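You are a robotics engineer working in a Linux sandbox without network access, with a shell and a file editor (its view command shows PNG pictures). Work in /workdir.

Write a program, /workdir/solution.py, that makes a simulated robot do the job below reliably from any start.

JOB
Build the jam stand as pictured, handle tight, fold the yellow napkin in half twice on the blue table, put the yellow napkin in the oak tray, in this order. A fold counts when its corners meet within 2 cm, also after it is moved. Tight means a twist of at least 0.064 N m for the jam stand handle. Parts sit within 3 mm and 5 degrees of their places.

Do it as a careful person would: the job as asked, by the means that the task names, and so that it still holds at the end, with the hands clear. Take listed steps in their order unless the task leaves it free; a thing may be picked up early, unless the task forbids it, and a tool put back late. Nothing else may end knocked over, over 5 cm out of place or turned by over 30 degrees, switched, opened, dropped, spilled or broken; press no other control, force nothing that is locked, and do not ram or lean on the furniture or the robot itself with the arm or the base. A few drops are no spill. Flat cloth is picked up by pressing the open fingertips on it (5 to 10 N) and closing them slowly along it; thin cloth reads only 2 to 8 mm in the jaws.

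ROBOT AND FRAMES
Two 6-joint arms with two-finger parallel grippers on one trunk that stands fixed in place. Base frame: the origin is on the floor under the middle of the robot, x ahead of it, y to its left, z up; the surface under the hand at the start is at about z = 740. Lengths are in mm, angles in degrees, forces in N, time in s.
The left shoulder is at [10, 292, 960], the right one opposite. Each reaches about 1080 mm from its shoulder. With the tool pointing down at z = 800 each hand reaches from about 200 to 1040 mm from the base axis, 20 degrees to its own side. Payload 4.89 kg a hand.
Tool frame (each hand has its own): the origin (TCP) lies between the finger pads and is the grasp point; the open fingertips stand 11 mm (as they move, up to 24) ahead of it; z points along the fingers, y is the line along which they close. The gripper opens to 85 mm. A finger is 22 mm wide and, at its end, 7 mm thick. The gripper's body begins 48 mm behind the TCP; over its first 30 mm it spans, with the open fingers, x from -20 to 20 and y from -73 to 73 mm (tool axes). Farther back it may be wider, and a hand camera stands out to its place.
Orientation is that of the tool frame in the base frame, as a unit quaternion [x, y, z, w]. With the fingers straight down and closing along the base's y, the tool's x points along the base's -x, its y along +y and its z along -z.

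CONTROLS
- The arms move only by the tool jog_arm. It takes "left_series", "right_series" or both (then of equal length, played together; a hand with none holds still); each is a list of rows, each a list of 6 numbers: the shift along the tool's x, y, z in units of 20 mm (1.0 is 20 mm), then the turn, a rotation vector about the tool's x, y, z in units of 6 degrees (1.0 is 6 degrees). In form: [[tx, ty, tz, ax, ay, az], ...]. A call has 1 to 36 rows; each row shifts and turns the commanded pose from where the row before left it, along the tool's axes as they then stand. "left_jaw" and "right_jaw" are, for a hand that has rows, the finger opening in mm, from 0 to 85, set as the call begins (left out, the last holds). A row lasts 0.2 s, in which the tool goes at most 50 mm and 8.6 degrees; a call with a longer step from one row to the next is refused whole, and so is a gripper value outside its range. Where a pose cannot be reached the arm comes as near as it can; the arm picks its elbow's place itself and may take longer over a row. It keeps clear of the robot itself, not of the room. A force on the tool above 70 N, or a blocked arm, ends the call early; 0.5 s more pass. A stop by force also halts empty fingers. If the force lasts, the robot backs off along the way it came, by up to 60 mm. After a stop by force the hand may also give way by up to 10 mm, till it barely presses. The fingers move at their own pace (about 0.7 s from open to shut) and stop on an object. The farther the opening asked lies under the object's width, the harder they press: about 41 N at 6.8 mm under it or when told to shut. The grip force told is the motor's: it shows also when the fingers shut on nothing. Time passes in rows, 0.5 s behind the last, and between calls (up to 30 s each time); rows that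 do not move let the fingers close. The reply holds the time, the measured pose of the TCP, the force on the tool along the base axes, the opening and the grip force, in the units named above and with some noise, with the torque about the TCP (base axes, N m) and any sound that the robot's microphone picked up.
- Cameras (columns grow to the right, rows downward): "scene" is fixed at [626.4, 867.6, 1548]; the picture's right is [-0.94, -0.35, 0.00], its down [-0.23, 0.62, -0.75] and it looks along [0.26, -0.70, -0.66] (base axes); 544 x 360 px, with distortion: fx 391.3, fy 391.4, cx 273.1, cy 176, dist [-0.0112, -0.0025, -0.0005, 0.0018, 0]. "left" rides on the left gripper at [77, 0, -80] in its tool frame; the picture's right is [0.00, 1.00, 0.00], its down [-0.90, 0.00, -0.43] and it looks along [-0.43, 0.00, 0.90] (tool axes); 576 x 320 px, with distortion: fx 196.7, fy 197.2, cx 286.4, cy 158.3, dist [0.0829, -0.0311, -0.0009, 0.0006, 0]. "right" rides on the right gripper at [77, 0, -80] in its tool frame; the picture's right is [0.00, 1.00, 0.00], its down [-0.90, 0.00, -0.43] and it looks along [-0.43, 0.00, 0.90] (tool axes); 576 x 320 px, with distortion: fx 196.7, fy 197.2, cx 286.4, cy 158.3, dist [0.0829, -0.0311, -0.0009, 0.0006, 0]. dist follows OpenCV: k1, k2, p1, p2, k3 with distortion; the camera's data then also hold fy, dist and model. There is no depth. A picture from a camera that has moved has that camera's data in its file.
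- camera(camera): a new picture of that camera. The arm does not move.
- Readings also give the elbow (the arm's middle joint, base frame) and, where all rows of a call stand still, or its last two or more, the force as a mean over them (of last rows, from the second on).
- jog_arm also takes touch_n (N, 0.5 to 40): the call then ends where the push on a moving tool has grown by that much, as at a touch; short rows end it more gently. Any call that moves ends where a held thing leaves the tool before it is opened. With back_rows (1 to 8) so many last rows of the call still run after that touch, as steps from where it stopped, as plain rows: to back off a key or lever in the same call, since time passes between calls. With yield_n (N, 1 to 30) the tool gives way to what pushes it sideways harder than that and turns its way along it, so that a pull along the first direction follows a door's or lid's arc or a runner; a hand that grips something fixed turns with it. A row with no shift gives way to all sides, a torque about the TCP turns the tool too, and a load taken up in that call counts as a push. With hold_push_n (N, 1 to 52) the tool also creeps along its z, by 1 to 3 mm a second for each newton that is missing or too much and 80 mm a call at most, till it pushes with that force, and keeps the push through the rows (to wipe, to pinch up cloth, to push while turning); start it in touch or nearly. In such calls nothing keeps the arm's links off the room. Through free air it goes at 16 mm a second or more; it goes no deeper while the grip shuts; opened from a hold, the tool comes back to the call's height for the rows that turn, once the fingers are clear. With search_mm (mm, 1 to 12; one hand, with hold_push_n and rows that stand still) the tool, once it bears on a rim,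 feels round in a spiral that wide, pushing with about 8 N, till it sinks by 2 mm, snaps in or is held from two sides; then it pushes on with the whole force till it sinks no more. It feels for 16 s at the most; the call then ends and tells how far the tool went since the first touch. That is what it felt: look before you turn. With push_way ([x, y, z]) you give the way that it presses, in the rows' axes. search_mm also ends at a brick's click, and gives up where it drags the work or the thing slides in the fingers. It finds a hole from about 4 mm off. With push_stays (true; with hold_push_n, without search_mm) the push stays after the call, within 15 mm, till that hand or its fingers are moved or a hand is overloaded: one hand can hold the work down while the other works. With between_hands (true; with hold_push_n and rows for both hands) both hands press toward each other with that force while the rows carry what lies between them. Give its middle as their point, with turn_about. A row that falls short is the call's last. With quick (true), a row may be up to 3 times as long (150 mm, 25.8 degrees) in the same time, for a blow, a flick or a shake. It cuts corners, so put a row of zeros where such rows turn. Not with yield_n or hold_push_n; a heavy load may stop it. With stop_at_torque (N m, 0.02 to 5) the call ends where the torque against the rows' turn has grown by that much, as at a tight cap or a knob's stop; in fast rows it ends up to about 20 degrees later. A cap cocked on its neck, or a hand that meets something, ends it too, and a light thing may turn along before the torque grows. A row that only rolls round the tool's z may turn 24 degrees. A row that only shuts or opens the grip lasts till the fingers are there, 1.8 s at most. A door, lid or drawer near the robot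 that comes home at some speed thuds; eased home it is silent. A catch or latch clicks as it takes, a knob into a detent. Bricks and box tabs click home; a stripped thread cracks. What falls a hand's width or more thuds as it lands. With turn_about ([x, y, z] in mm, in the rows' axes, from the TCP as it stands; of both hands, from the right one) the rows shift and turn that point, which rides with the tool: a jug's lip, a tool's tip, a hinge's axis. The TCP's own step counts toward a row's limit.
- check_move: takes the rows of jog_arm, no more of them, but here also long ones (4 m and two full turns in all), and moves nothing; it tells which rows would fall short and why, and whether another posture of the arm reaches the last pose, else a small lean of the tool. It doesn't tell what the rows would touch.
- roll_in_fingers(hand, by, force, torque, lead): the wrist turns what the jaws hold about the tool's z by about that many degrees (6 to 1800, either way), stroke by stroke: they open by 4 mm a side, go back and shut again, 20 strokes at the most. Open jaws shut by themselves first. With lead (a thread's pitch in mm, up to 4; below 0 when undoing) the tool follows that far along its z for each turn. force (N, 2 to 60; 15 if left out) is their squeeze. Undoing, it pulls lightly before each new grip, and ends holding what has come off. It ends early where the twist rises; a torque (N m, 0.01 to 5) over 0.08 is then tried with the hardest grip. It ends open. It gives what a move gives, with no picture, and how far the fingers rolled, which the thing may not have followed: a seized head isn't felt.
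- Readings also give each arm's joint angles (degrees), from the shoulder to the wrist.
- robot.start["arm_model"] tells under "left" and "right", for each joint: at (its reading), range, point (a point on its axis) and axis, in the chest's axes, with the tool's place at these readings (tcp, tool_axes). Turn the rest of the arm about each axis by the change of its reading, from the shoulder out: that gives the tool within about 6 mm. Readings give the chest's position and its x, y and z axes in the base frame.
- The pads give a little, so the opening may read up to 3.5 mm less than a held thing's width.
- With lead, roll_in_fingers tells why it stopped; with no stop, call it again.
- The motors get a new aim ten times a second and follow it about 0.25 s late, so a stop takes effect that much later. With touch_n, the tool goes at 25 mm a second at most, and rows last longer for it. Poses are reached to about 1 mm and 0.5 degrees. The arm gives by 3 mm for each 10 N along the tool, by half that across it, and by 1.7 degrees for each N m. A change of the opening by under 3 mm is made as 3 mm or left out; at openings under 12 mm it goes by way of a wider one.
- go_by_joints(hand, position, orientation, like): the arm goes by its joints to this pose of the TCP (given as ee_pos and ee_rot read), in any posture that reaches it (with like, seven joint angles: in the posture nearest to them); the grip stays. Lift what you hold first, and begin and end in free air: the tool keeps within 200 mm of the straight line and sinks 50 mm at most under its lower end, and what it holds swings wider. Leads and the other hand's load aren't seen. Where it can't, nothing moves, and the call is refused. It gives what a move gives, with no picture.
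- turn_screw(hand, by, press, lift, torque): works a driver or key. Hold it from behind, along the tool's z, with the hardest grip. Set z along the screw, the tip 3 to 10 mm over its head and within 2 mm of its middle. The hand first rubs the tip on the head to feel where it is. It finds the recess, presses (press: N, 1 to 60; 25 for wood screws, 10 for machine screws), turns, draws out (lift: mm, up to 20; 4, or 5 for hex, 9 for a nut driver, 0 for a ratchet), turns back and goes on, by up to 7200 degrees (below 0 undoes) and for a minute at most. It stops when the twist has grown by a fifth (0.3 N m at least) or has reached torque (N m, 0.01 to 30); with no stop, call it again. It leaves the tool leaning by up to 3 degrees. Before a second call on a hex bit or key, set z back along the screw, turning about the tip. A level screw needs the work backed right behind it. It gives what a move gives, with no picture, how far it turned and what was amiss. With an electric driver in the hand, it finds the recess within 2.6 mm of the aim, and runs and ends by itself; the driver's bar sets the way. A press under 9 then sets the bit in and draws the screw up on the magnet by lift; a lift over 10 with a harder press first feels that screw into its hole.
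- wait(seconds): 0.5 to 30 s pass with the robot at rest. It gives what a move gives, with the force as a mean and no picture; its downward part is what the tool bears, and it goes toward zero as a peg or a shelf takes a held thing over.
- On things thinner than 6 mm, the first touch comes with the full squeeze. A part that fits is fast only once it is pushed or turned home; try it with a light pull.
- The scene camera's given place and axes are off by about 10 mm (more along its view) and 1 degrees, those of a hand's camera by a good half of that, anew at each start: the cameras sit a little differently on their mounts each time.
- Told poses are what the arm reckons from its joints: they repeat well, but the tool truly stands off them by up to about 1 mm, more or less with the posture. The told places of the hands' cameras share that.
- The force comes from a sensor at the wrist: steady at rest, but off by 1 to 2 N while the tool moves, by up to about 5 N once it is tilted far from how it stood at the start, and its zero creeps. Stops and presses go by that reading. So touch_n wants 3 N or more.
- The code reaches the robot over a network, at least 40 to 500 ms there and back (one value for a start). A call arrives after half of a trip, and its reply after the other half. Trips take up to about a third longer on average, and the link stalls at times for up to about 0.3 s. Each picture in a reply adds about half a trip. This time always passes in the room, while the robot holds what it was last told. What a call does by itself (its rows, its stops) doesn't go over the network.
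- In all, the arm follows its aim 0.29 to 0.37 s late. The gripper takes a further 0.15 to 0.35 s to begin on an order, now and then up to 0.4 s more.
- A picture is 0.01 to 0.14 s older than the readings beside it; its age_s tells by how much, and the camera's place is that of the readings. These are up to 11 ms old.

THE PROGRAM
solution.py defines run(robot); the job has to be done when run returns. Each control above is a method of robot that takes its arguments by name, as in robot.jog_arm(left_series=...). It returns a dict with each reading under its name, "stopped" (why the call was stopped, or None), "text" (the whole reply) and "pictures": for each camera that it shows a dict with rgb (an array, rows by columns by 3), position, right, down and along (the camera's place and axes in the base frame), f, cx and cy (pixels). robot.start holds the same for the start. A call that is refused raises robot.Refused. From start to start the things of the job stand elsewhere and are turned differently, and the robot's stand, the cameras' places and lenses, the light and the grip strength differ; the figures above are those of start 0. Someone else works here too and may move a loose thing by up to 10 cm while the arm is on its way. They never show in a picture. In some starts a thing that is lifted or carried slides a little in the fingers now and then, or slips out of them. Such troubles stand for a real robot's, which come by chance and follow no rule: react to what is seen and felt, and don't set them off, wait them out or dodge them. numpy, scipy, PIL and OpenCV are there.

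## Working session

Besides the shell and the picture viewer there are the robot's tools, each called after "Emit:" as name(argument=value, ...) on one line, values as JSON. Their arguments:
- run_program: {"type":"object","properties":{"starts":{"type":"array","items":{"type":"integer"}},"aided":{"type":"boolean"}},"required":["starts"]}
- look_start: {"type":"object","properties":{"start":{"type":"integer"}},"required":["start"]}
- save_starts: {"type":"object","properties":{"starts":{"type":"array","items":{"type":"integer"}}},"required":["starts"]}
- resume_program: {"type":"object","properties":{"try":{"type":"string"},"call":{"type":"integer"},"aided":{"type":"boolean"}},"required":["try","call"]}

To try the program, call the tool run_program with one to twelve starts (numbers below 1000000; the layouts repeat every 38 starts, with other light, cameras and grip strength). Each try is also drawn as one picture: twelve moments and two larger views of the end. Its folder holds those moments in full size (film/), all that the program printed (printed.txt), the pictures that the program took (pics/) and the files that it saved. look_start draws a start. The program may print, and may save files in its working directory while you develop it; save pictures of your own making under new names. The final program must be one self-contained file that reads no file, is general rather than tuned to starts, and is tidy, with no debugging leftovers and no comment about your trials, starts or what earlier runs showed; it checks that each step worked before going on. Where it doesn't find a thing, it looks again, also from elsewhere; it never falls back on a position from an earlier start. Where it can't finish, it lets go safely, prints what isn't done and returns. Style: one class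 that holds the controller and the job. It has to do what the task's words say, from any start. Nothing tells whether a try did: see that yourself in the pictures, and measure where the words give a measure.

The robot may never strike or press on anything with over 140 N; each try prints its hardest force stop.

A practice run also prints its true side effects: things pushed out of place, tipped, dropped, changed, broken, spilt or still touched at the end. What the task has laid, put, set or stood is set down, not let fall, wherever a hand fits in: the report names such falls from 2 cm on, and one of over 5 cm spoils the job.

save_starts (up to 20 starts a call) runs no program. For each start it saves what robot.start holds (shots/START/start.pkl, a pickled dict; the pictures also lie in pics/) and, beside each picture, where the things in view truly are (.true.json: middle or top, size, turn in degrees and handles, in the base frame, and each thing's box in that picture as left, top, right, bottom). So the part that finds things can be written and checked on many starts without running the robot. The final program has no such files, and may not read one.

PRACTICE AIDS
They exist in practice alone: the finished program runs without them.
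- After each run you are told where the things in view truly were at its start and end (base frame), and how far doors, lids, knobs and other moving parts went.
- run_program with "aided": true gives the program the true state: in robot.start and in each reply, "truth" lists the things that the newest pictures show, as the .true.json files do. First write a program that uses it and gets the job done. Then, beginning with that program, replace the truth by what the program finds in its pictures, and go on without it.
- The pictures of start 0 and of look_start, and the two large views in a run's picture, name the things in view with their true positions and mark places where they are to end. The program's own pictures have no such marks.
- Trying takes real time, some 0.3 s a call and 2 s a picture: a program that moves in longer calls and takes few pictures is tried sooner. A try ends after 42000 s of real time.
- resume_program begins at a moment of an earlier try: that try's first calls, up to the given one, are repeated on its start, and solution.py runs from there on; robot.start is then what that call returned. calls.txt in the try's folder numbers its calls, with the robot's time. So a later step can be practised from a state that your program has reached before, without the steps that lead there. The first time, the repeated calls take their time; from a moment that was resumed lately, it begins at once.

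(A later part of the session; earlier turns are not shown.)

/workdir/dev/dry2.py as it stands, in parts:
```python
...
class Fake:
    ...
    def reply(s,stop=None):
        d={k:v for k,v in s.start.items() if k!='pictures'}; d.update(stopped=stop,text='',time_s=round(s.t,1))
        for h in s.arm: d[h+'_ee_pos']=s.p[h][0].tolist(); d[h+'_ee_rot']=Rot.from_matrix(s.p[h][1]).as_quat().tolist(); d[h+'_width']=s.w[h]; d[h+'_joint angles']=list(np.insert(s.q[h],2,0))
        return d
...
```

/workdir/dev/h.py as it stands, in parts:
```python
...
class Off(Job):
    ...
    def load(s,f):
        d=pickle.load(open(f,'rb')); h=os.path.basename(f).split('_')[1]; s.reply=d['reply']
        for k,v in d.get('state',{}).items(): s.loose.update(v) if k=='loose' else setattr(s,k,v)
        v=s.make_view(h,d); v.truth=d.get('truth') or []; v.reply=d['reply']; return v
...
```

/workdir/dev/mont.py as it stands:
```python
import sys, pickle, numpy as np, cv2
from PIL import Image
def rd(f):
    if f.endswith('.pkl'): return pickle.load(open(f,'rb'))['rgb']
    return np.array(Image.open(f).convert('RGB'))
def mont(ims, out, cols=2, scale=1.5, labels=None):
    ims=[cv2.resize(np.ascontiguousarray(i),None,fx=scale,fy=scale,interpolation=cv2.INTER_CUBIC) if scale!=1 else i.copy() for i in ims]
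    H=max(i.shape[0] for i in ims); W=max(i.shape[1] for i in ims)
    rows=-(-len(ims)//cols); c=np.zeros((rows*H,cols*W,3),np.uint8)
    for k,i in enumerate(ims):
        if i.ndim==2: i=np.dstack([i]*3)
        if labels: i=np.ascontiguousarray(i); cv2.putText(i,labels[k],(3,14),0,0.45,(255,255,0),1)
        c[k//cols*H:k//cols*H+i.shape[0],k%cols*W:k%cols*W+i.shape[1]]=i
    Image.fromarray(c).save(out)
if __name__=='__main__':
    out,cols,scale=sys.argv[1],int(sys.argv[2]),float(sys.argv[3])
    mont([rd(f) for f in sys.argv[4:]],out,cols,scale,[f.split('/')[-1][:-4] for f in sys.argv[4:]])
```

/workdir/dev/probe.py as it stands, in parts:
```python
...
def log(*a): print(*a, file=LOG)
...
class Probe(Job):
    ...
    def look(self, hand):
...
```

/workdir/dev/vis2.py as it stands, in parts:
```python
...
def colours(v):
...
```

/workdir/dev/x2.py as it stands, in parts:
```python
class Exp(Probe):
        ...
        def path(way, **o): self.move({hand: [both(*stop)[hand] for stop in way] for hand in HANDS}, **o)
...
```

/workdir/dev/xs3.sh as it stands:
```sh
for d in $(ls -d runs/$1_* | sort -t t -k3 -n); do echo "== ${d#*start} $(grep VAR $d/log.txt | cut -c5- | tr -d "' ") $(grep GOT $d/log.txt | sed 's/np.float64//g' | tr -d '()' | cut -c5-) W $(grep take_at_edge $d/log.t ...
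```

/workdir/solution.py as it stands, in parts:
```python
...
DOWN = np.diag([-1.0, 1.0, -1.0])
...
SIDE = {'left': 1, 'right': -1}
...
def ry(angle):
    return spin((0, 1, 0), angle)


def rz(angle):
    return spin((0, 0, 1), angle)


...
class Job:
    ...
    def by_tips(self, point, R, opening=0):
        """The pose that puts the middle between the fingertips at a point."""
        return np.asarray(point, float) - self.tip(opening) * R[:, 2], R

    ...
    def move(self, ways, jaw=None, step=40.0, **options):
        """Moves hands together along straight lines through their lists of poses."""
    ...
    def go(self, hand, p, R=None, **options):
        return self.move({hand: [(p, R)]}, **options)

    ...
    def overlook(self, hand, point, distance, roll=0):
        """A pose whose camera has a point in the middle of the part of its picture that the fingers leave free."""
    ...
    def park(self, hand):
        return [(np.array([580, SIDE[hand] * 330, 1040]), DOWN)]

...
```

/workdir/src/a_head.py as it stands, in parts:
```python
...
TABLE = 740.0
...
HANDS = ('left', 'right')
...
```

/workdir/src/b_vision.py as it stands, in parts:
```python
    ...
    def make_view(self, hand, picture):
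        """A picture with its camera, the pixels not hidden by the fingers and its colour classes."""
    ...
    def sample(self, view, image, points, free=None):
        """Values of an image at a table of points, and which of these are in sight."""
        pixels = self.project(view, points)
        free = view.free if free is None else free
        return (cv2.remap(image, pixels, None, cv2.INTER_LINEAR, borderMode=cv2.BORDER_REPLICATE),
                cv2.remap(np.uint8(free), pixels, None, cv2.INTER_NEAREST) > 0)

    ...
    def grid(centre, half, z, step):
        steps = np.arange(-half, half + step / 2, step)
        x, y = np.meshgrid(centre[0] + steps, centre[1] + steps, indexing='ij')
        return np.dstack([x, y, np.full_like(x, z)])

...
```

View /workdir/view/a.png

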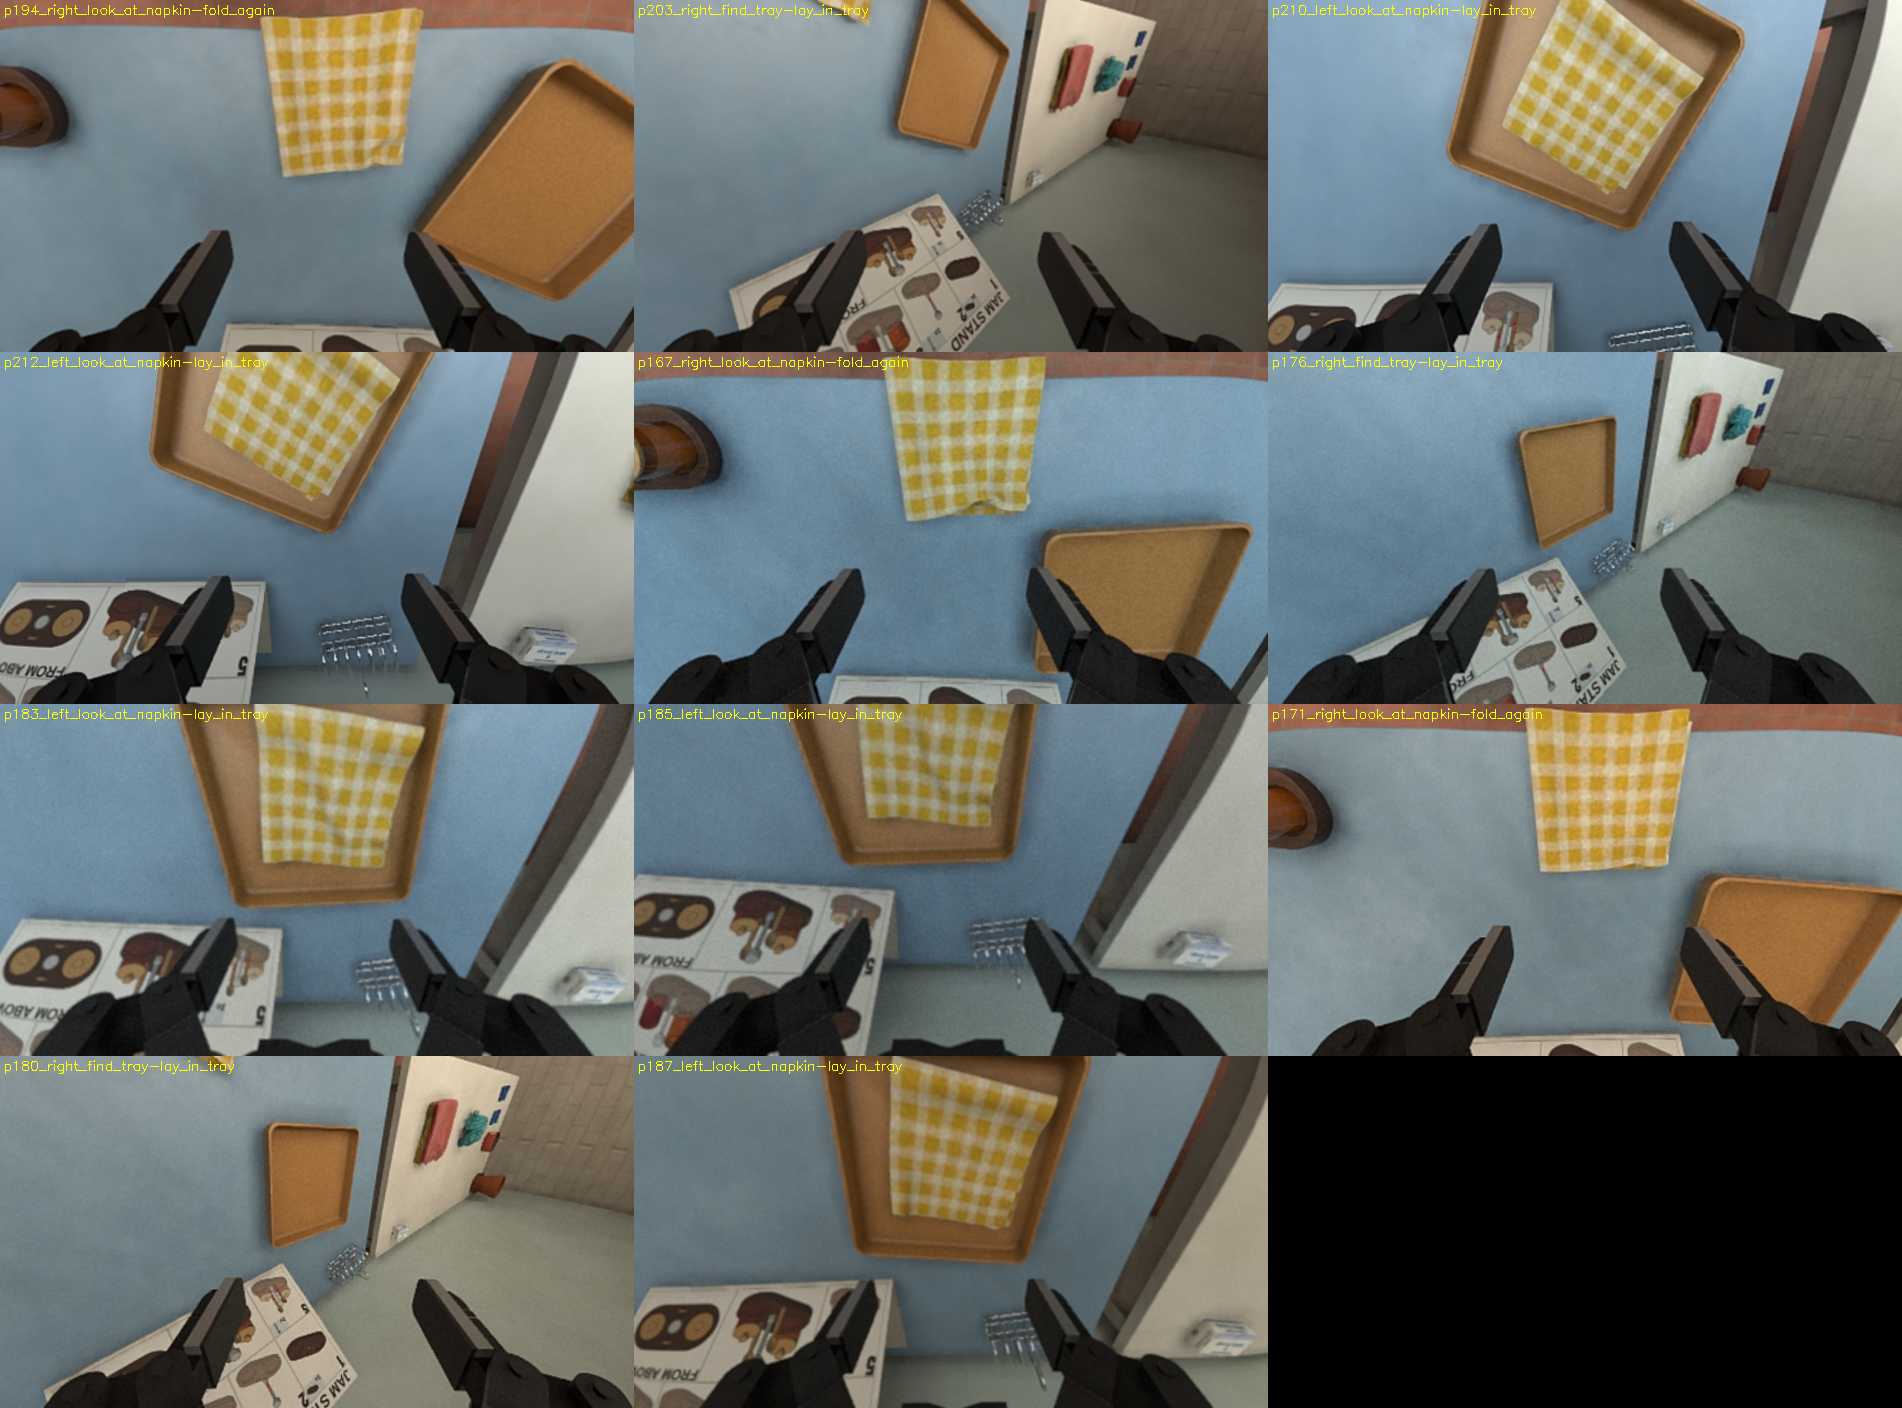

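```bash
cd /workdir; python dev/mont.py view/a.png 2 1.2 runs/023_start18/p00[24]*.pkl runs/023_start20/p*look_at_nap*.pkl; for s in 12 13 14 15 16 17 19 20 21 22 23; do echo $s $(grep GOT runs/023_start$s/log.txt | sed 's/.* //') $(grep -E "fold_again \[" runs/023_start$s/log.txt | sed -n 1,5p | sed 's/.*fold_again //; s/ w.*//' | tr -d ' '); done; cd dev; python - <<'EOF'
from h import *
for f in ['../runs/023_start18/p002_right_calibrate.pkl','../runs/021_start56/p002_right_calibrate.pkl','../runs/023_start20/p002_right_calibrate.pkl']:
    j=Off(); v=j.load(f); print(j.blue)
    logs = np.log(cv2.GaussianBlur(v.rgb, (0, 0), 0.7) + 8)
    tones = np.dstack([logs[..., 0] - logs[..., 2], logs[..., 0] - logs[..., 1], logs.mean(2)])
    found, seen = j.sample(v, tones, j.grid(v.eye, 450, TABLE, 8)); found=found[seen]
    print(np.histogram(found[:,0],np.arange(-1.2,1.6,.1))[0])
EOF
```

```text
12 602.0 [559.7,54.9,830.2]F[-2.6,0.2,-1.6] [593.8,-142.0,760.7]F[-3.3,0.6,-1.9] [578.5,-141.6,751.7]F[-2.7,0.0,-1.6] [578.5,-141.6,751.8]F[-2.66,0.1,-1.72] [575.7,180.2,762.2]F[-3.0,-0.1,-1.8]
13 602.5 [559.8,55.2,830.4]F[0.7,0.0,-0.3] [594.7,-140.3,761.8]F[-1.6,-1.0,-1.6] [579.5,-139.4,752.0]F[-0.2,-0.6,1.7] [579.5,-139.4,752.0]F[-0.38,-0.55,1.72] [576.0,184.4,762.0]F[0.1,0.1,-0.8]
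14 601.0 [559.9,55.2,829.8]F[2.2,-1.0,-3.4] [593.7,-141.9,761.5]F[-0.5,-1.4,-5.2] [577.4,-140.8,751.0]F[2.3,-0.4,-3.9] [577.3,-140.8,751.0]F[2.29,-0.57,-3.99] [574.5,183.9,762.5]F[1.8,-0.8,-4.1]
15 600.5 [560.7,51.1,830.3]F[0.7,1.6,0.1] [592.7,-143.0,761.1]F[0.2,1.2,0.0] [576.3,-143.1,751.2]F[1.1,1.1,0.1] [576.3,-143.0,751.2]F[1.08,1.25,0.47] [574.5,182.5,764.3]F[1.1,0.8,0.4]
16 603.0 [558.9,55.0,830.1]F[-0.6,1.4,3.0] [594.5,-140.2,760.5]F[-3.3,2.1,-0.6] [579.0,-140.1,752.9]F[-3.4,1.4,4.1] [579.0,-140.1,752.9]F[-3.46,1.39,4.06] [577.1,184.4,761.5]F[0.1,2.5,2.1]
17 600.5 [560.2,56.3,829.1]F[2.1,-1.6,0.4] [591.9,-139.9,761.9]F[2.4,-1.4,0.2] [577.2,-139.1,751.9]F[4.6,-1.0,2.6] [577.2,-139.1,751.8]F[4.67,-1.1,2.7] [573.9,186.4,763.2]F[2.6,-2.0,0.9]
19 600.5 [559.9,54.8,830.5]F[1.9,-3.7,1.0] [592.9,-141.0,762.5]F[1.5,-4.8,0.9] [576.9,-139.5,751.0]F[2.1,-4.6,1.0] [576.9,-139.6,751.1]F[2.17,-4.79,0.95] [573.6,183.9,763.8]F[1.7,-4.8,1.1]
20 603.0 [560.0,58.9,829.4]F[1.3,-3.0,0.7] [593.9,-137.4,759.2]F[-4.9,-3.8,-6.6] [577.1,-136.8,750.2]F[-5.4,-2.5,-5.7] [577.1,-136.8,750.2]F[-5.73,-2.36,-5.3] [583.3,187.4,763.8]F[18.2,-1.5,0.4]
21 600.5 [559.9,54.4,829.9]F[-1.9,0.9,0.7] [593.3,-142.5,762.8]F[-1.5,2.0,0.0] [577.0,-141.7,752.2]F[0.7,1.1,2.2] [577.0,-141.7,752.2]F[0.88,1.21,2.4] [575.5,184.3,763.1]F[1.3,0.8,-0.2]
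22 601.5 [559.4,56.9,829.9]F[2.4,3.1,-1.7] [594.5,-138.6,761.1]F[1.7,3.1,-2.6] [578.4,-138.4,751.6]F[4.2,3.5,0.4] [578.4,-138.5,751.6]F[4.46,3.81,0.39] [575.1,186.2,762.9]F[3.8,2.5,-1.4]
23 601.0 [560.3,52.8,830.4]F[-1.3,1.3,-0.4] [593.0,-141.0,761.5]F[-1.9,1.5,-0.9] [577.0,-140.9,751.1]F[-1.1,1.6,-0.2] [577.1,-140.8,751.3]F[-1.1,1.76,-0.28] [575.2,184.5,762.7]F[-1.9,1.3,-1.4]
{'right': array([-0.14, -0.09,  5.44], dtype=float32)}
[   0    0    0    0    0    0    0    0    0   27 1489 1194  466  321  347  420  518  258  195  140  187  183   67   29    5    2    3]
{'right': array([-0.21, -0.13,  5.19], dtype=float32)}
[   0    0    0    0    0    0    0    0    0 1586 1332  103   69  216  270  472  535  297  218  170  328  108  103   84   99   15    3]
{'right': array([-0.25, -0.16,  5.06], dtype=float32)}
[   0    0    0    0    0    0    0    0   41 2317  383   87  121  123  285  490  582  306  200  148  330  129  104  103  106   12    0]
```

View /workdir/view/a.png

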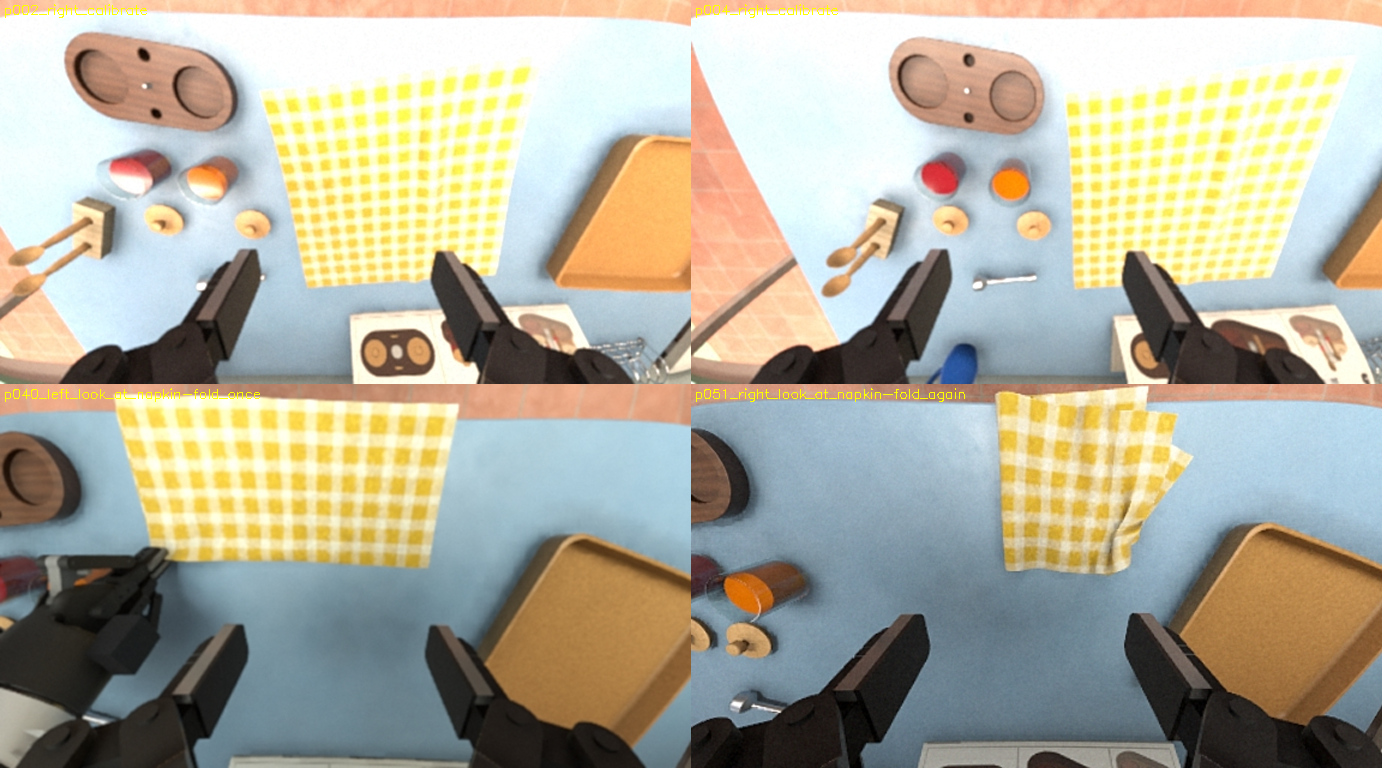

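Emit:
save_starts(starts=[56,94,132,170,208,100,101,102,103,104,105,106,107,108,109,110,111,112,113,114])

```text
shots/56: start.pkl, pics/000_scene.true.json, pics/000_right.true.json, pics/000_left.true.json
shots/94: start.pkl, pics/000_scene.true.json, pics/000_right.true.json, pics/000_left.true.json
shots/132: start.pkl, pics/000_scene.true.json, pics/000_right.true.json, pics/000_left.true.json
shots/170: start.pkl, pics/000_scene.true.json, pics/000_right.true.json, pics/000_left.true.json
shots/208: start.pkl, pics/000_scene.true.json, pics/000_right.true.json, pics/000_left.true.json
shots/100: start.pkl, pics/000_scene.true.json, pics/000_right.true.json, pics/000_left.true.json
shots/101: start.pkl, pics/000_scene.true.json, pics/000_right.true.json, pics/000_left.true.json
shots/102: start.pkl, pics/000_scene.true.json, pics/000_right.true.json, pics/000_left.true.json
shots/103: start.pkl, pics/000_scene.true.json, pics/000_right.true.json, pics/000_left.true.json
shots/104: start.pkl, pics/000_scene.true.json, pics/000_right.true.json, pics/000_left.true.json
shots/105: start.pkl, pics/000_scene.true.json, pics/000_right.true.json, pics/000_left.true.json
shots/106: start.pkl, pics/000_scene.true.json, pics/000_right.true.json, pics/000_left.true.json
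shots/107: start.pkl, pics/000_scene.true.json, pics/000_right.true.json, pics/000_left.true.json
shots/108: start.pkl, pics/000_scene.true.json, pics/000_right.true.json, pics/000_left.true.json
shots/109: start.pkl, pics/000_scene.true.json, pics/000_right.true.json, pics/000_left.true.json
shots/110: start.pkl, pics/000_scene.true.json, pics/000_right.true.json, pics/000_left.true.json
shots/111: start.pkl, pics/000_scene.true.json, pics/000_right.true.json, pics/000_left.true.json
shots/112: start.pkl, pics/000_scene.true.json, pics/000_right.true.json, pics/000_left.true.json
shots/113: start.pkl, pics/000_scene.true.json, pics/000_right.true.json, pics/000_left.true.json
shots/114: start.pkl, pics/000_scene.true.json, pics/000_right.true.json, pics/000_left.true.json
```

```bash
cd /workdir/dev; cat > v14.py <<'EOF'
from h import *
rows=[]
for d in sorted(glob.glob('../shots/*'),key=lambda d:int(d.split('/')[-1])):
    st=pickle.load(open(d+'/start.pkl','rb')); s=int(d.split('/')[-1]); out=[]
    for h in HANDS:
        j=Off(); j.reply=st; v=j.make_view(h,st['pictures'][h])
        pts=j.grid((900,0),280,TABLE,6); rgb,seen=j.sample(v,v.rgb,pts); t=j.sample(v,v.colours['table'],pts)[0]>.5
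        x=rgb[seen&t]; out.append('%s %s sat %.2f'%(np.median(x,0).astype(int),j.blue[h].round(2),(x[:,2]>250).mean()))
    print(s,s%38,*out)
EOF
python v14.py
```

```text
0 0 [139 158 169] [-0.21 -0.14  5.17] sat 0.00 [148 168 183] [-0.22 -0.12  5.18] sat 0.00
1 1 [164 199 231] [-0.31 -0.18  5.36] sat 0.14 [167 198 216] [-0.25 -0.16  5.29] sat 0.00
2 2 [115 135 148] [-0.25 -0.16  4.97] sat 0.00 [117 138 151] [-0.25 -0.15  5.06] sat 0.00
3 3 [128 149 157] [-0.21 -0.15  5.05] sat 0.00 [134 172 200] [-0.39 -0.23  5.21] sat 0.00
4 4 [127 151 160] [-0.23 -0.17  5.07] sat 0.00 [139 164 176] [-0.22 -0.14  5.21] sat 0.00
5 5 [112 131 142] [-0.23 -0.15  5.06] sat 0.00 [129 149 157] [-0.2  -0.14  5.01] sat 0.00
6 6 [118 144 155] [-0.25 -0.18  5.05] sat 0.00 [124 149 158] [-0.24 -0.17  5.07] sat 0.00
7 7 [155 180 190] [-0.2  -0.15  5.28] sat 0.00 [129 151 165] [-0.22 -0.13  5.15] sat 0.00
8 8 [125 145 154] [-0.2  -0.14  5.13] sat 0.00 [101 126 138] [-0.28 -0.19  4.94] sat 0.00
9 9 [139 166 177] [-0.23 -0.17  5.19] sat 0.00 [145 166 171] [-0.16 -0.13  5.16] sat 0.00
10 10 [125 149 163] [-0.27 -0.17  5.1 ] sat 0.00 [125 148 164] [-0.26 -0.15  5.07] sat 0.00
11 11 [149 168 178] [-0.18 -0.12  5.24] sat 0.00 [155 182 198] [-0.23 -0.15  5.28] sat 0.00
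12 12 [144 170 181] [-0.21 -0.15  5.23] sat 0.00 [134 141 144] [-0.11 -0.07  5.  ] sat 0.00
13 13 [160 191 218] [-0.29 -0.16  5.33] sat 0.11 [165 204 238] [-0.38 -0.21  5.25] sat 0.33
14 14 [136 154 164] [-0.2  -0.13  5.17] sat 0.00 [161 186 205] [-0.23 -0.13  5.25] sat 0.00
15 15 [122 143 161] [-0.26 -0.14  5.08] sat 0.00 [102 125 146] [-0.36 -0.2   4.96] sat 0.00
16 16 [100 117 125] [-0.19 -0.14  4.85] sat 0.00 [109 129 136] [-0.18 -0.13  5.01] sat 0.00
17 17 [119 144 156] [-0.27 -0.18  5.1 ] sat 0.00 [116 140 151] [-0.29 -0.19  4.96] sat 0.00
18 18 [165 188 205] [-0.21 -0.13  5.33] sat 0.00 [202 223 235] [-0.14 -0.09  5.43] sat 0.23
19 19 [110 131 145] [-0.25 -0.15  5.05] sat 0.00 [ 93 114 128] [-0.31 -0.18  4.87] sat 0.00
20 20 [147 179 191] [-0.26 -0.18  5.23] sat 0.00 [140 165 182] [-0.25 -0.16  5.27] sat 0.00
21 21 [122 156 181] [-0.37 -0.23  5.11] sat 0.00 [138 172 195] [-0.33 -0.21  5.22] sat 0.00
22 22 [122 145 160] [-0.26 -0.16  5.06] sat 0.00 [117 140 157] [-0.27 -0.15  5.07] sat 0.00
23 23 [136 161 171] [-0.21 -0.15  5.13] sat 0.00 [120 138 145] [-0.18 -0.13  5.04] sat 0.00
24 24 [144 175 205] [-0.36 -0.2   5.26] sat 0.00 [159 191 222] [-0.3  -0.17  5.35] sat 0.00
25 25 [143 166 187] [-0.26 -0.15  5.22] sat 0.00 [160 188 210] [-0.29 -0.17  5.3 ] sat 0.00
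26 26 [154 172 170] [-0.1  -0.11  5.25] sat 0.00 [152 171 174] [-0.14 -0.11  5.24] sat 0.00
27 27 [122 137 147] [-0.17 -0.11  5.02] sat 0.00 [138 155 165] [-0.16 -0.1   5.1 ] sat 0.00
28 28 [120 142 149] [-0.21 -0.15  5.04] sat 0.00 [124 163 188] [-0.39 -0.25  5.13] sat 0.00
29 29 [129 156 173] [-0.28 -0.18  5.14] sat 0.00 [149 173 184] [-0.23 -0.16  5.14] sat 0.00
30 30 [152 172 187] [-0.21 -0.12  5.22] sat 0.00 [159 189 212] [-0.25 -0.13  5.18] sat 0.00
31 31 [143 156 161] [-0.14 -0.1   5.17] sat 0.00 [150 171 179] [-0.17 -0.12  5.26] sat 0.00
32 32 [106 131 146] [-0.3  -0.2   4.96] sat 0.00 [116 138 147] [-0.22 -0.15  5.  ] sat 0.00
33 33 [148 167 177] [-0.19 -0.13  5.2 ] sat 0.00 [135 173 203] [-0.39 -0.23  5.23] sat 0.00
34 34 [101 117 125] [-0.2  -0.13  4.93] sat 0.00 [140 157 166] [-0.2  -0.13  5.14] sat 0.00
35 35 [127 154 173] [-0.3  -0.18  5.1 ] sat 0.00 [109 133 152] [-0.31 -0.18  5.  ] sat 0.00
36 36 [138 154 159] [-0.13 -0.1   5.08] sat 0.00 [123 140 148] [-0.18 -0.12  5.01] sat 0.00
37 37 [138 170 188] [-0.28 -0.19  5.19] sat 0.00 [215 252 254] [-0.2  -0.16  5.47] sat 0.80
38 0 [124 150 160] [-0.23 -0.17  5.08] sat 0.00 [129 149 158] [-0.22 -0.15  5.09] sat 0.00
39 1 [126 157 177] [-0.31 -0.19  5.13] sat 0.00 [138 162 181] [-0.29 -0.16  5.19] sat 0.00
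56 18 [133 161 175] [-0.27 -0.18  5.16] sat 0.00 [195 223 233] [-0.21 -0.14  5.36] sat 0.10
94 18 [131 161 186] [-0.33 -0.19  5.13] sat 0.00 [156 190 220] [-0.32 -0.18  5.29] sat 0.00
100 24 [130 158 174] [-0.29 -0.2   5.2 ] sat 0.00 [141 167 181] [-0.26 -0.18  5.22] sat 0.00
101 25 [104 123 128] [-0.18 -0.15  4.97] sat 0.00 [134 155 164] [-0.21 -0.15  5.06] sat 0.00
102 26 [ 93 114 124] [-0.26 -0.17  4.83] sat 0.00 [119 137 141] [-0.14 -0.11  5.02] sat 0.00
103 27 [140 175 205] [-0.37 -0.22  5.25] sat 0.00 [126 155 182] [-0.35 -0.19  5.13] sat 0.00
104 28 [134 163 183] [-0.3  -0.18  5.18] sat 0.00 [140 164 184] [-0.26 -0.15  5.14] sat 0.00
105 29 [110 137 157] [-0.32 -0.2   5.01] sat 0.00 [151 181 208] [-0.31 -0.17  5.16] sat 0.00
106 30 [130 163 186] [-0.36 -0.22  5.24] sat 0.00 [121 155 178] [-0.37 -0.23  5.11] sat 0.00
107 31 [132 155 177] [-0.29 -0.15  5.14] sat 0.00 [133 162 184] [-0.33 -0.19  5.15] sat 0.00
108 32 [123 147 158] [-0.23 -0.16  5.06] sat 0.00 [144 168 182] [-0.25 -0.16  5.27] sat 0.00
109 33 [131 160 188] [-0.33 -0.18  5.2 ] sat 0.00 [133 168 203] [-0.46 -0.25  5.15] sat 0.00
110 34 [174 197 200] [-0.16 -0.13  5.34] sat 0.00 [172 194 200] [-0.14 -0.11  5.33] sat 0.00
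111 35 [170 206 235] [-0.3  -0.18  5.36] sat 0.25 [254 254 251] [-0.   -0.    5.55] sat 0.55
112 36 [154 174 184] [-0.17 -0.11  5.22] sat 0.00 [138 157 169] [-0.19 -0.12  5.14] sat 0.00
113 37 [146 169 177] [-0.19 -0.14  5.16] sat 0.00 [159 172 173] [-0.07 -0.06  5.22] sat 0.00
114 0 [105 127 139] [-0.27 -0.18  4.94] sat 0.00 [103 121 126] [-0.18 -0.15  4.92] sat 0.00
132 18 [131 161 184] [-0.32 -0.19  5.23] sat 0.00 [124 156 178] [-0.34 -0.21  5.18] sat 0.00
170 18 [136 159 174] [-0.24 -0.15  5.16] sat 0.00 [131 152 167] [-0.23 -0.13  5.12] sat 0.00
208 18 [147 174 184] [-0.23 -0.17  5.24] sat 0.00 [116 137 142] [-0.2  -0.15  4.95] sat 0.00
```

```bash
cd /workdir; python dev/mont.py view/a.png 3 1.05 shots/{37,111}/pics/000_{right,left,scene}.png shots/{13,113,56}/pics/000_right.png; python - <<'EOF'
import pickle
d=pickle.load(open('/workdir/shots/111/start.pkl','rb')); print({k:v for k,v in d['pictures']['right'].items() if k!='rgb'})
EOF
```

```text
{'position': array([ 277. , -666. , 1087.1]), 'right': array([-0.0011,  1.    ,  0.0015]), 'down': array([9.026e-01, 3.000e-04, 4.305e-01]), 'along': array([ 0.4305,  0.0018, -0.9026]), 'f': 196.7, 'cx': 286.4, 'cy': 158.3, 'fy': 197.2, 'dist': array([ 0.0829, -0.0311, -0.0009,  0.0006,  0.    ]), 'model': 'radial', 'age_s': 0.028}
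```

View /workdir/view/a.png

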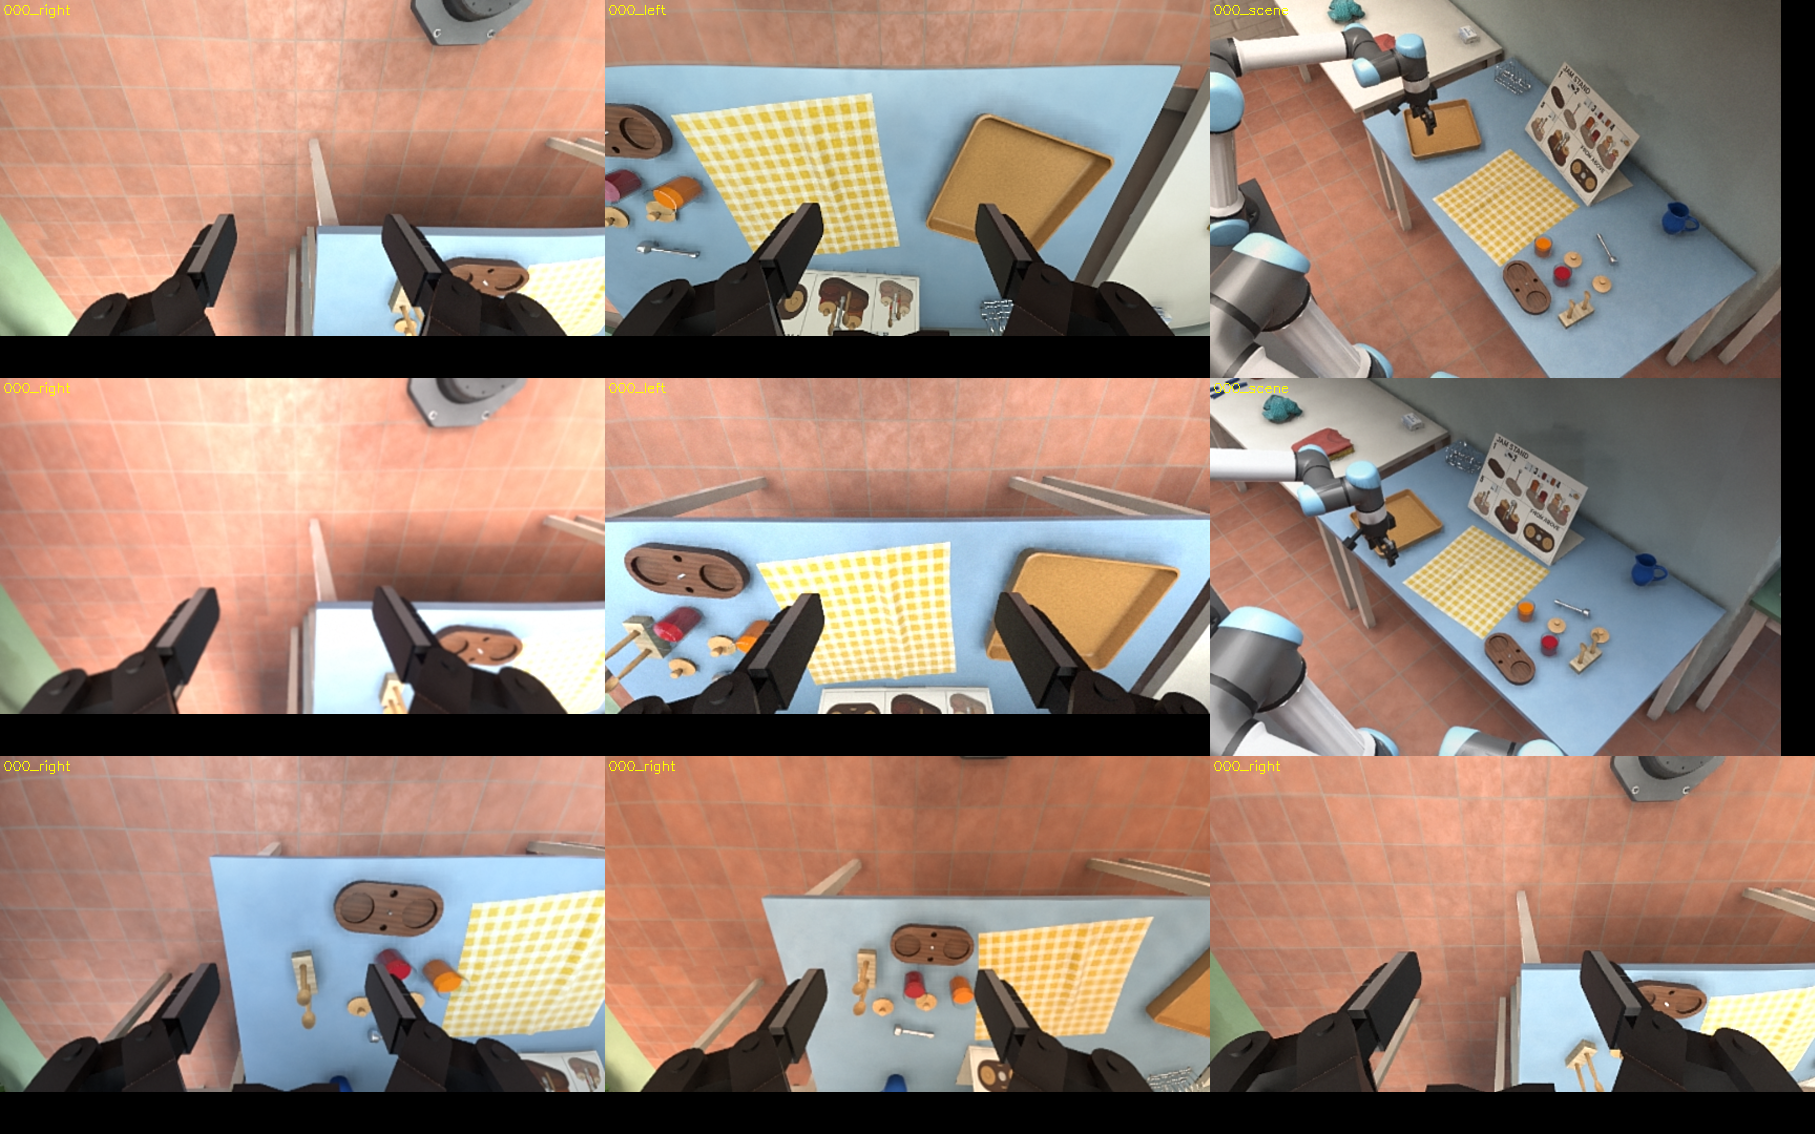

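```bash
cd /workdir/dev; cat > v15.py <<'EOF'
from h import *
for d in sys.argv[1:]:
    out=[]
    for f in sorted(glob.glob(f'../runs/{d}/p*_right*.pkl'))[:22]:
        j=Off(); v=j.load(f)
        pts=j.grid((800,-100),180,TABLE,6); rgb,seen=j.sample(v,v.rgb,pts); t=j.sample(v,v.colours['table'],pts)[0]>.5
        x=rgb[seen&t]; out.append('%s@%d:%d/%d/%d'%(os.path.basename(f)[1:4],v.reply['time_s'],np.median(x[:,2]) if len(x) else 0,v.rgb.mean(), 100*(v.rgb.max(2)>250).mean()))
    print(d,*out)
EOF
python v15.py 023_start18 021_start56 023_start13 021_start55 021_start58 021_start54 021_start61 021_start77
```

```text
023_start18 002@2:240/198/55 004@4:234/199/56 006@7:245/198/57
021_start56 002@5:184/145/0 004@8:169/132/0 006@11:194/137/0 008@13:175/128/0 010@16:173/131/0 012@19:173/115/0 014@23:176/136/0 016@26:169/133/0 018@29:195/138/0 020@31:168/122/0 022@34:161/121/0 024@38:199/133/0 026@41:168/129/0 028@44:188/148/3 030@47:185/130/0 032@49:168/122/0 034@52:157/117/0 036@56:193/129/0
023_start13 002@3:195/148/4 004@5:184/143/0 006@8:254/164/25 008@11:183/143/5 010@14:234/170/31 012@17:245/150/0 029@49:211/137/10 051@109:179/145/3 053@112:178/135/4 060@124:177/131/2
021_start55 002@2:143/124/0 004@5:112/106/0 006@8:140/106/0 008@10:121/98/0 010@14:138/112/0 012@17:147/106/0 015@25:140/116/0 017@40:129/97/0 023@56:148/127/6 031@74:128/105/0 033@77:130/103/0 043@178:139/114/0 045@182:121/99/0 049@191:130/94/0 054@200:147/107/0 056@204:151/122/0 058@207:134/102/0 062@217:128/93/0 071@234:126/94/0 073@239:114/94/0 075@243:140/111/0 079@253:147/107/0
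021_start58 002@2:159/114/0 004@4:160/122/0 006@7:159/109/0 008@9:171/119/0 010@12:173/123/0 012@15:181/115/0 015@22:164/124/0 017@38:161/107/0 023@52:133/106/0 026@58:162/123/0 028@60:155/111/0 030@64:136/109/0 033@69:168/128/0 035@72:160/116/0 045@96:162/123/0 047@110:172/115/0 053@125:152/121/7 056@130:162/122/0 058@132:176/127/0 060@136:144/116/6 063@141:164/124/0 065@144:161/116/0
021_start54 002@2:154/125/0 004@5:148/130/0 006@8:164/128/0 008@9:142/117/0 010@12:151/118/0 012@15:179/127/0 015@23:147/120/0 017@38:149/116/0 023@53:150/125/7 031@70:150/122/0 033@72:160/120/0 043@169:137/112/0 045@172:136/113/0 049@180:139/103/0 054@188:150/115/0 056@193:154/125/0 058@196:156/115/0 062@204:157/101/0 067@212:166/112/0 069@216:149/121/0 071@220:140/116/0 075@229:147/112/0
021_start61 002@3:153/131/0 004@5:131/115/0 006@8:138/111/0 008@11:139/115/0 010@14:141/114/0 012@17:172/122/0 015@25:147/125/0 017@40:146/107/0 023@56:142/118/7 031@73:149/127/0 033@76:151/124/0 043@177:151/129/0 045@180:134/118/0 049@189:147/114/0 058@203:152/120/0 060@207:143/119/0 062@211:149/122/1 066@219:152/111/0 073@231:146/109/0 075@236:146/122/0 077@240:141/121/0 081@249:141/110/0
021_start77 002@2:152/115/0 004@4:133/113/0 006@8:160/110/0 008@9:147/104/0 010@13:157/109/0 012@16:175/115/0 015@23:145/110/0 017@45:149/108/0 030@84:139/106/0 032@92:148/103/0 038@107:129/126/6 046@124:133/102/0 048@126:155/111/0 058@223:148/113/0 060@227:142/110/0 064@235:146/101/0 069@243:143/101/0 071@247:150/113/0 073@250:145/103/0 077@258:149/91/0 082@266:164/106/0 084@270:133/100/0
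```

```bash
cd /workdir/dev; python - <<'EOF'
from h import *
a=pickle.load(open('../runs/023_start18/p002_right_calibrate.pkl','rb'))['rgb'].astype(np.float32); b=pickle.load(open('../runs/021_start56/p002_right_calibrate.pkl','rb'))['rgb'].astype(np.float32)
A=cv2.GaussianBlur(a,(0,0),3); B=cv2.GaussianBlur(b,(0,0),3)
for c in range(3):
    print(c,[(v,int(np.median(A[...,c][abs(B[...,c]-v)<4]))) for v in range(30,240,15) if (abs(B[...,c]-v)<4).sum()>50])
for c in range(3): print(np.histogram(a[...,c],np.arange(200,258,4))[0])
EOF
grep -E "MOUNT|CLOTH" ../runs/021_start56/log.txt; python mont.py ../view/a.png 3 1.05 ../runs/021_start56/p0{02,04,06,08,10,12}_right*.pkl
```

```text
0 [(30, 81), (45, 131), (60, 168), (75, 190), (90, 150), (105, 147), (120, 162), (135, 187), (150, 224), (165, 239), (180, 253), (195, 253), (210, 250), (225, 253)]
1 [(30, 123), (45, 162), (60, 119), (75, 140), (90, 145), (105, 141), (120, 173), (135, 186), (150, 197), (165, 214), (180, 248), (195, 250), (210, 252), (225, 254)]
2 [(30, 102), (45, 125), (60, 109), (75, 103), (90, 139), (105, 161), (120, 163), (135, 174), (150, 184), (165, 210), (180, 228), (195, 254), (210, 254), (225, 254)]
[ 3103  4098  4832  3998  3849  3679  3167  4245  5444  6168  6179  5289  9007 65069]
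[ 4418  4393  4106  3677  3203  3317  3873  4995  4944  3900  4281  5051  6958 61251]
[ 2460  2844  3299  3745  4360  3822  3094  2947  2800  3132  3822  4058  5799 46937]
   CLOTH (array([817.7,  15. , 742. ]), 7.1, array([353.1, 344.8]), np.False_)
   MOUNT None
   CLOTH (array([816.9,  14.8, 742. ]), 7.1, array([352.1, 344.2]), np.False_)
   MOUNT None
   CLOTH (array([816.9,  14.9, 742. ]), 7.0, array([352.7, 344.1]), np.False_)
   MOUNT None
```

View /workdir/view/a.png

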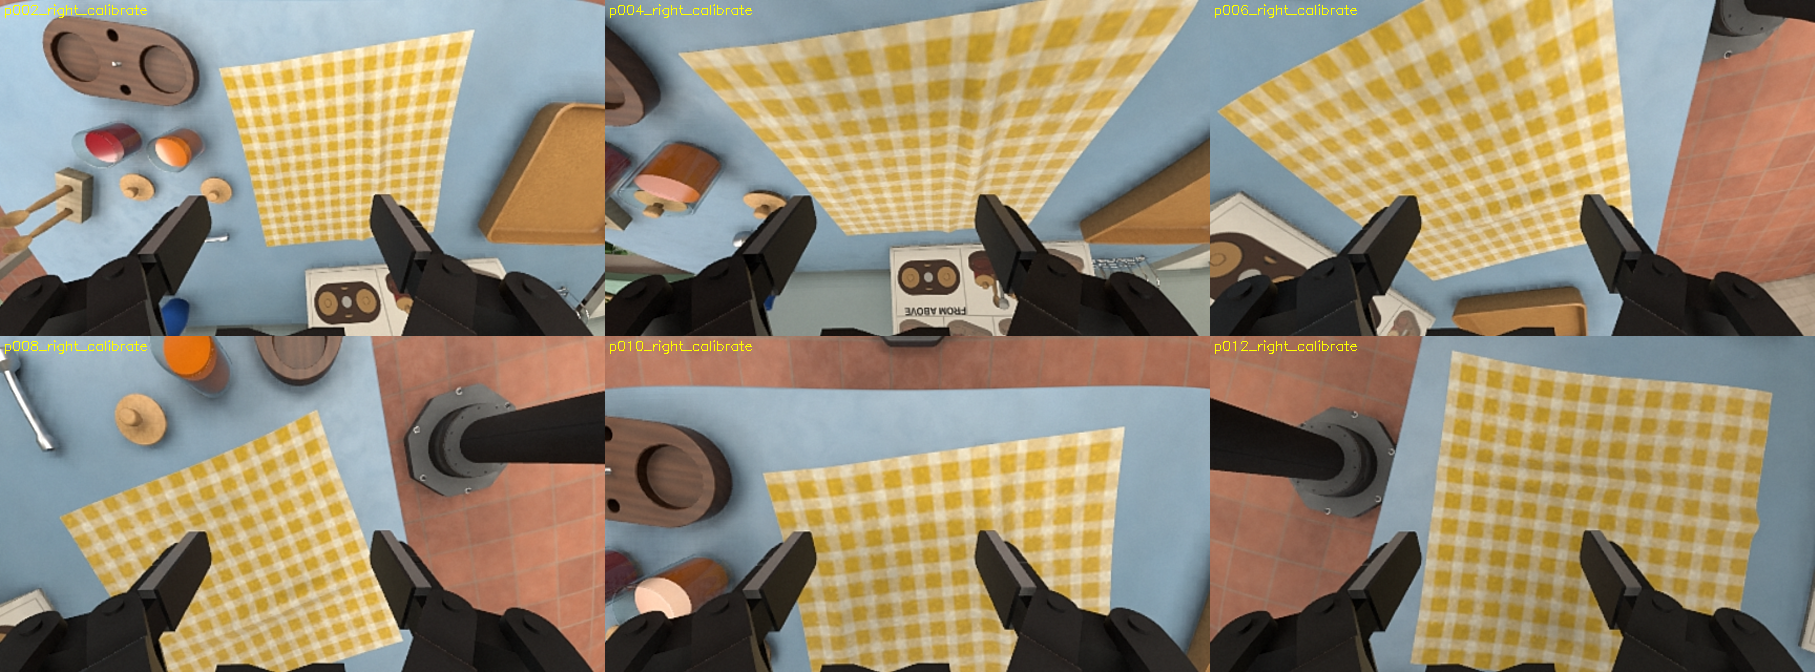

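```bash
cd /workdir; cat > dev/x4.py <<'EOF'
class Exp(Probe):
    def do(self):
        c = np.array([835., 24, 742])
        for hand in ('right', 'left'):
            side, other = SIDE[hand], HANDS[hand == 'left']
            self.move({other: self.park(other), hand: [((740, side * 60, 1000), DOWN)]}, jaw=85)
            self.look(hand)
            for offset, yaw, pitch in (((-115, 30, 120), 0, -25), ((-45, 70, 130), 75, -10), ((-85, 90, 180), 75, 15), ((-105, 50, 120), 0, 15), ((-75, 10, 140), -75, 25)):
                self.go(hand, c + np.multiply(offset, (1, side, 1)), rz(-side * yaw) @ ry(pitch) @ DOWN); self.look(hand)
            self.go(hand, c + (-95, side * 60, 260), DOWN)
            if hand == 'right':
                self.robot.wait(seconds=8); self.look(hand); self.look(hand)
                for x, y in ((745, -340), (900, -400), (900, -200), (680, -200)):
                    self.go('right', *self.overlook('right', (x, y, TABLE), 360)); self.look('right')
                for x, y, roll in ((850, 400, 42),):
                    self.go('right', *self.overlook('right', (x, y, TABLE), 560, roll), jaw=85); self.look('right')
        self.move({h: [self.by_tips(c + (0, 0, 190) + SIDE[h] * 160 * rz(7)[:, 1], rz(7 - SIDE[h] * 90) @ DOWN)] for h in HANDS})
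        self.look('left'); self.look('right')
def run(robot):
    j = Exp(robot)
    try: j.do()
    except Exception: log('FAILED', traceback.format_exc()); print(traceback.format_exc()[-300:])
EOF
cat src/[a-y]_*.py dev/probe.py dev/x4.py > solution.py; python -m py_compile solution.py
```

```text
(no output)
```

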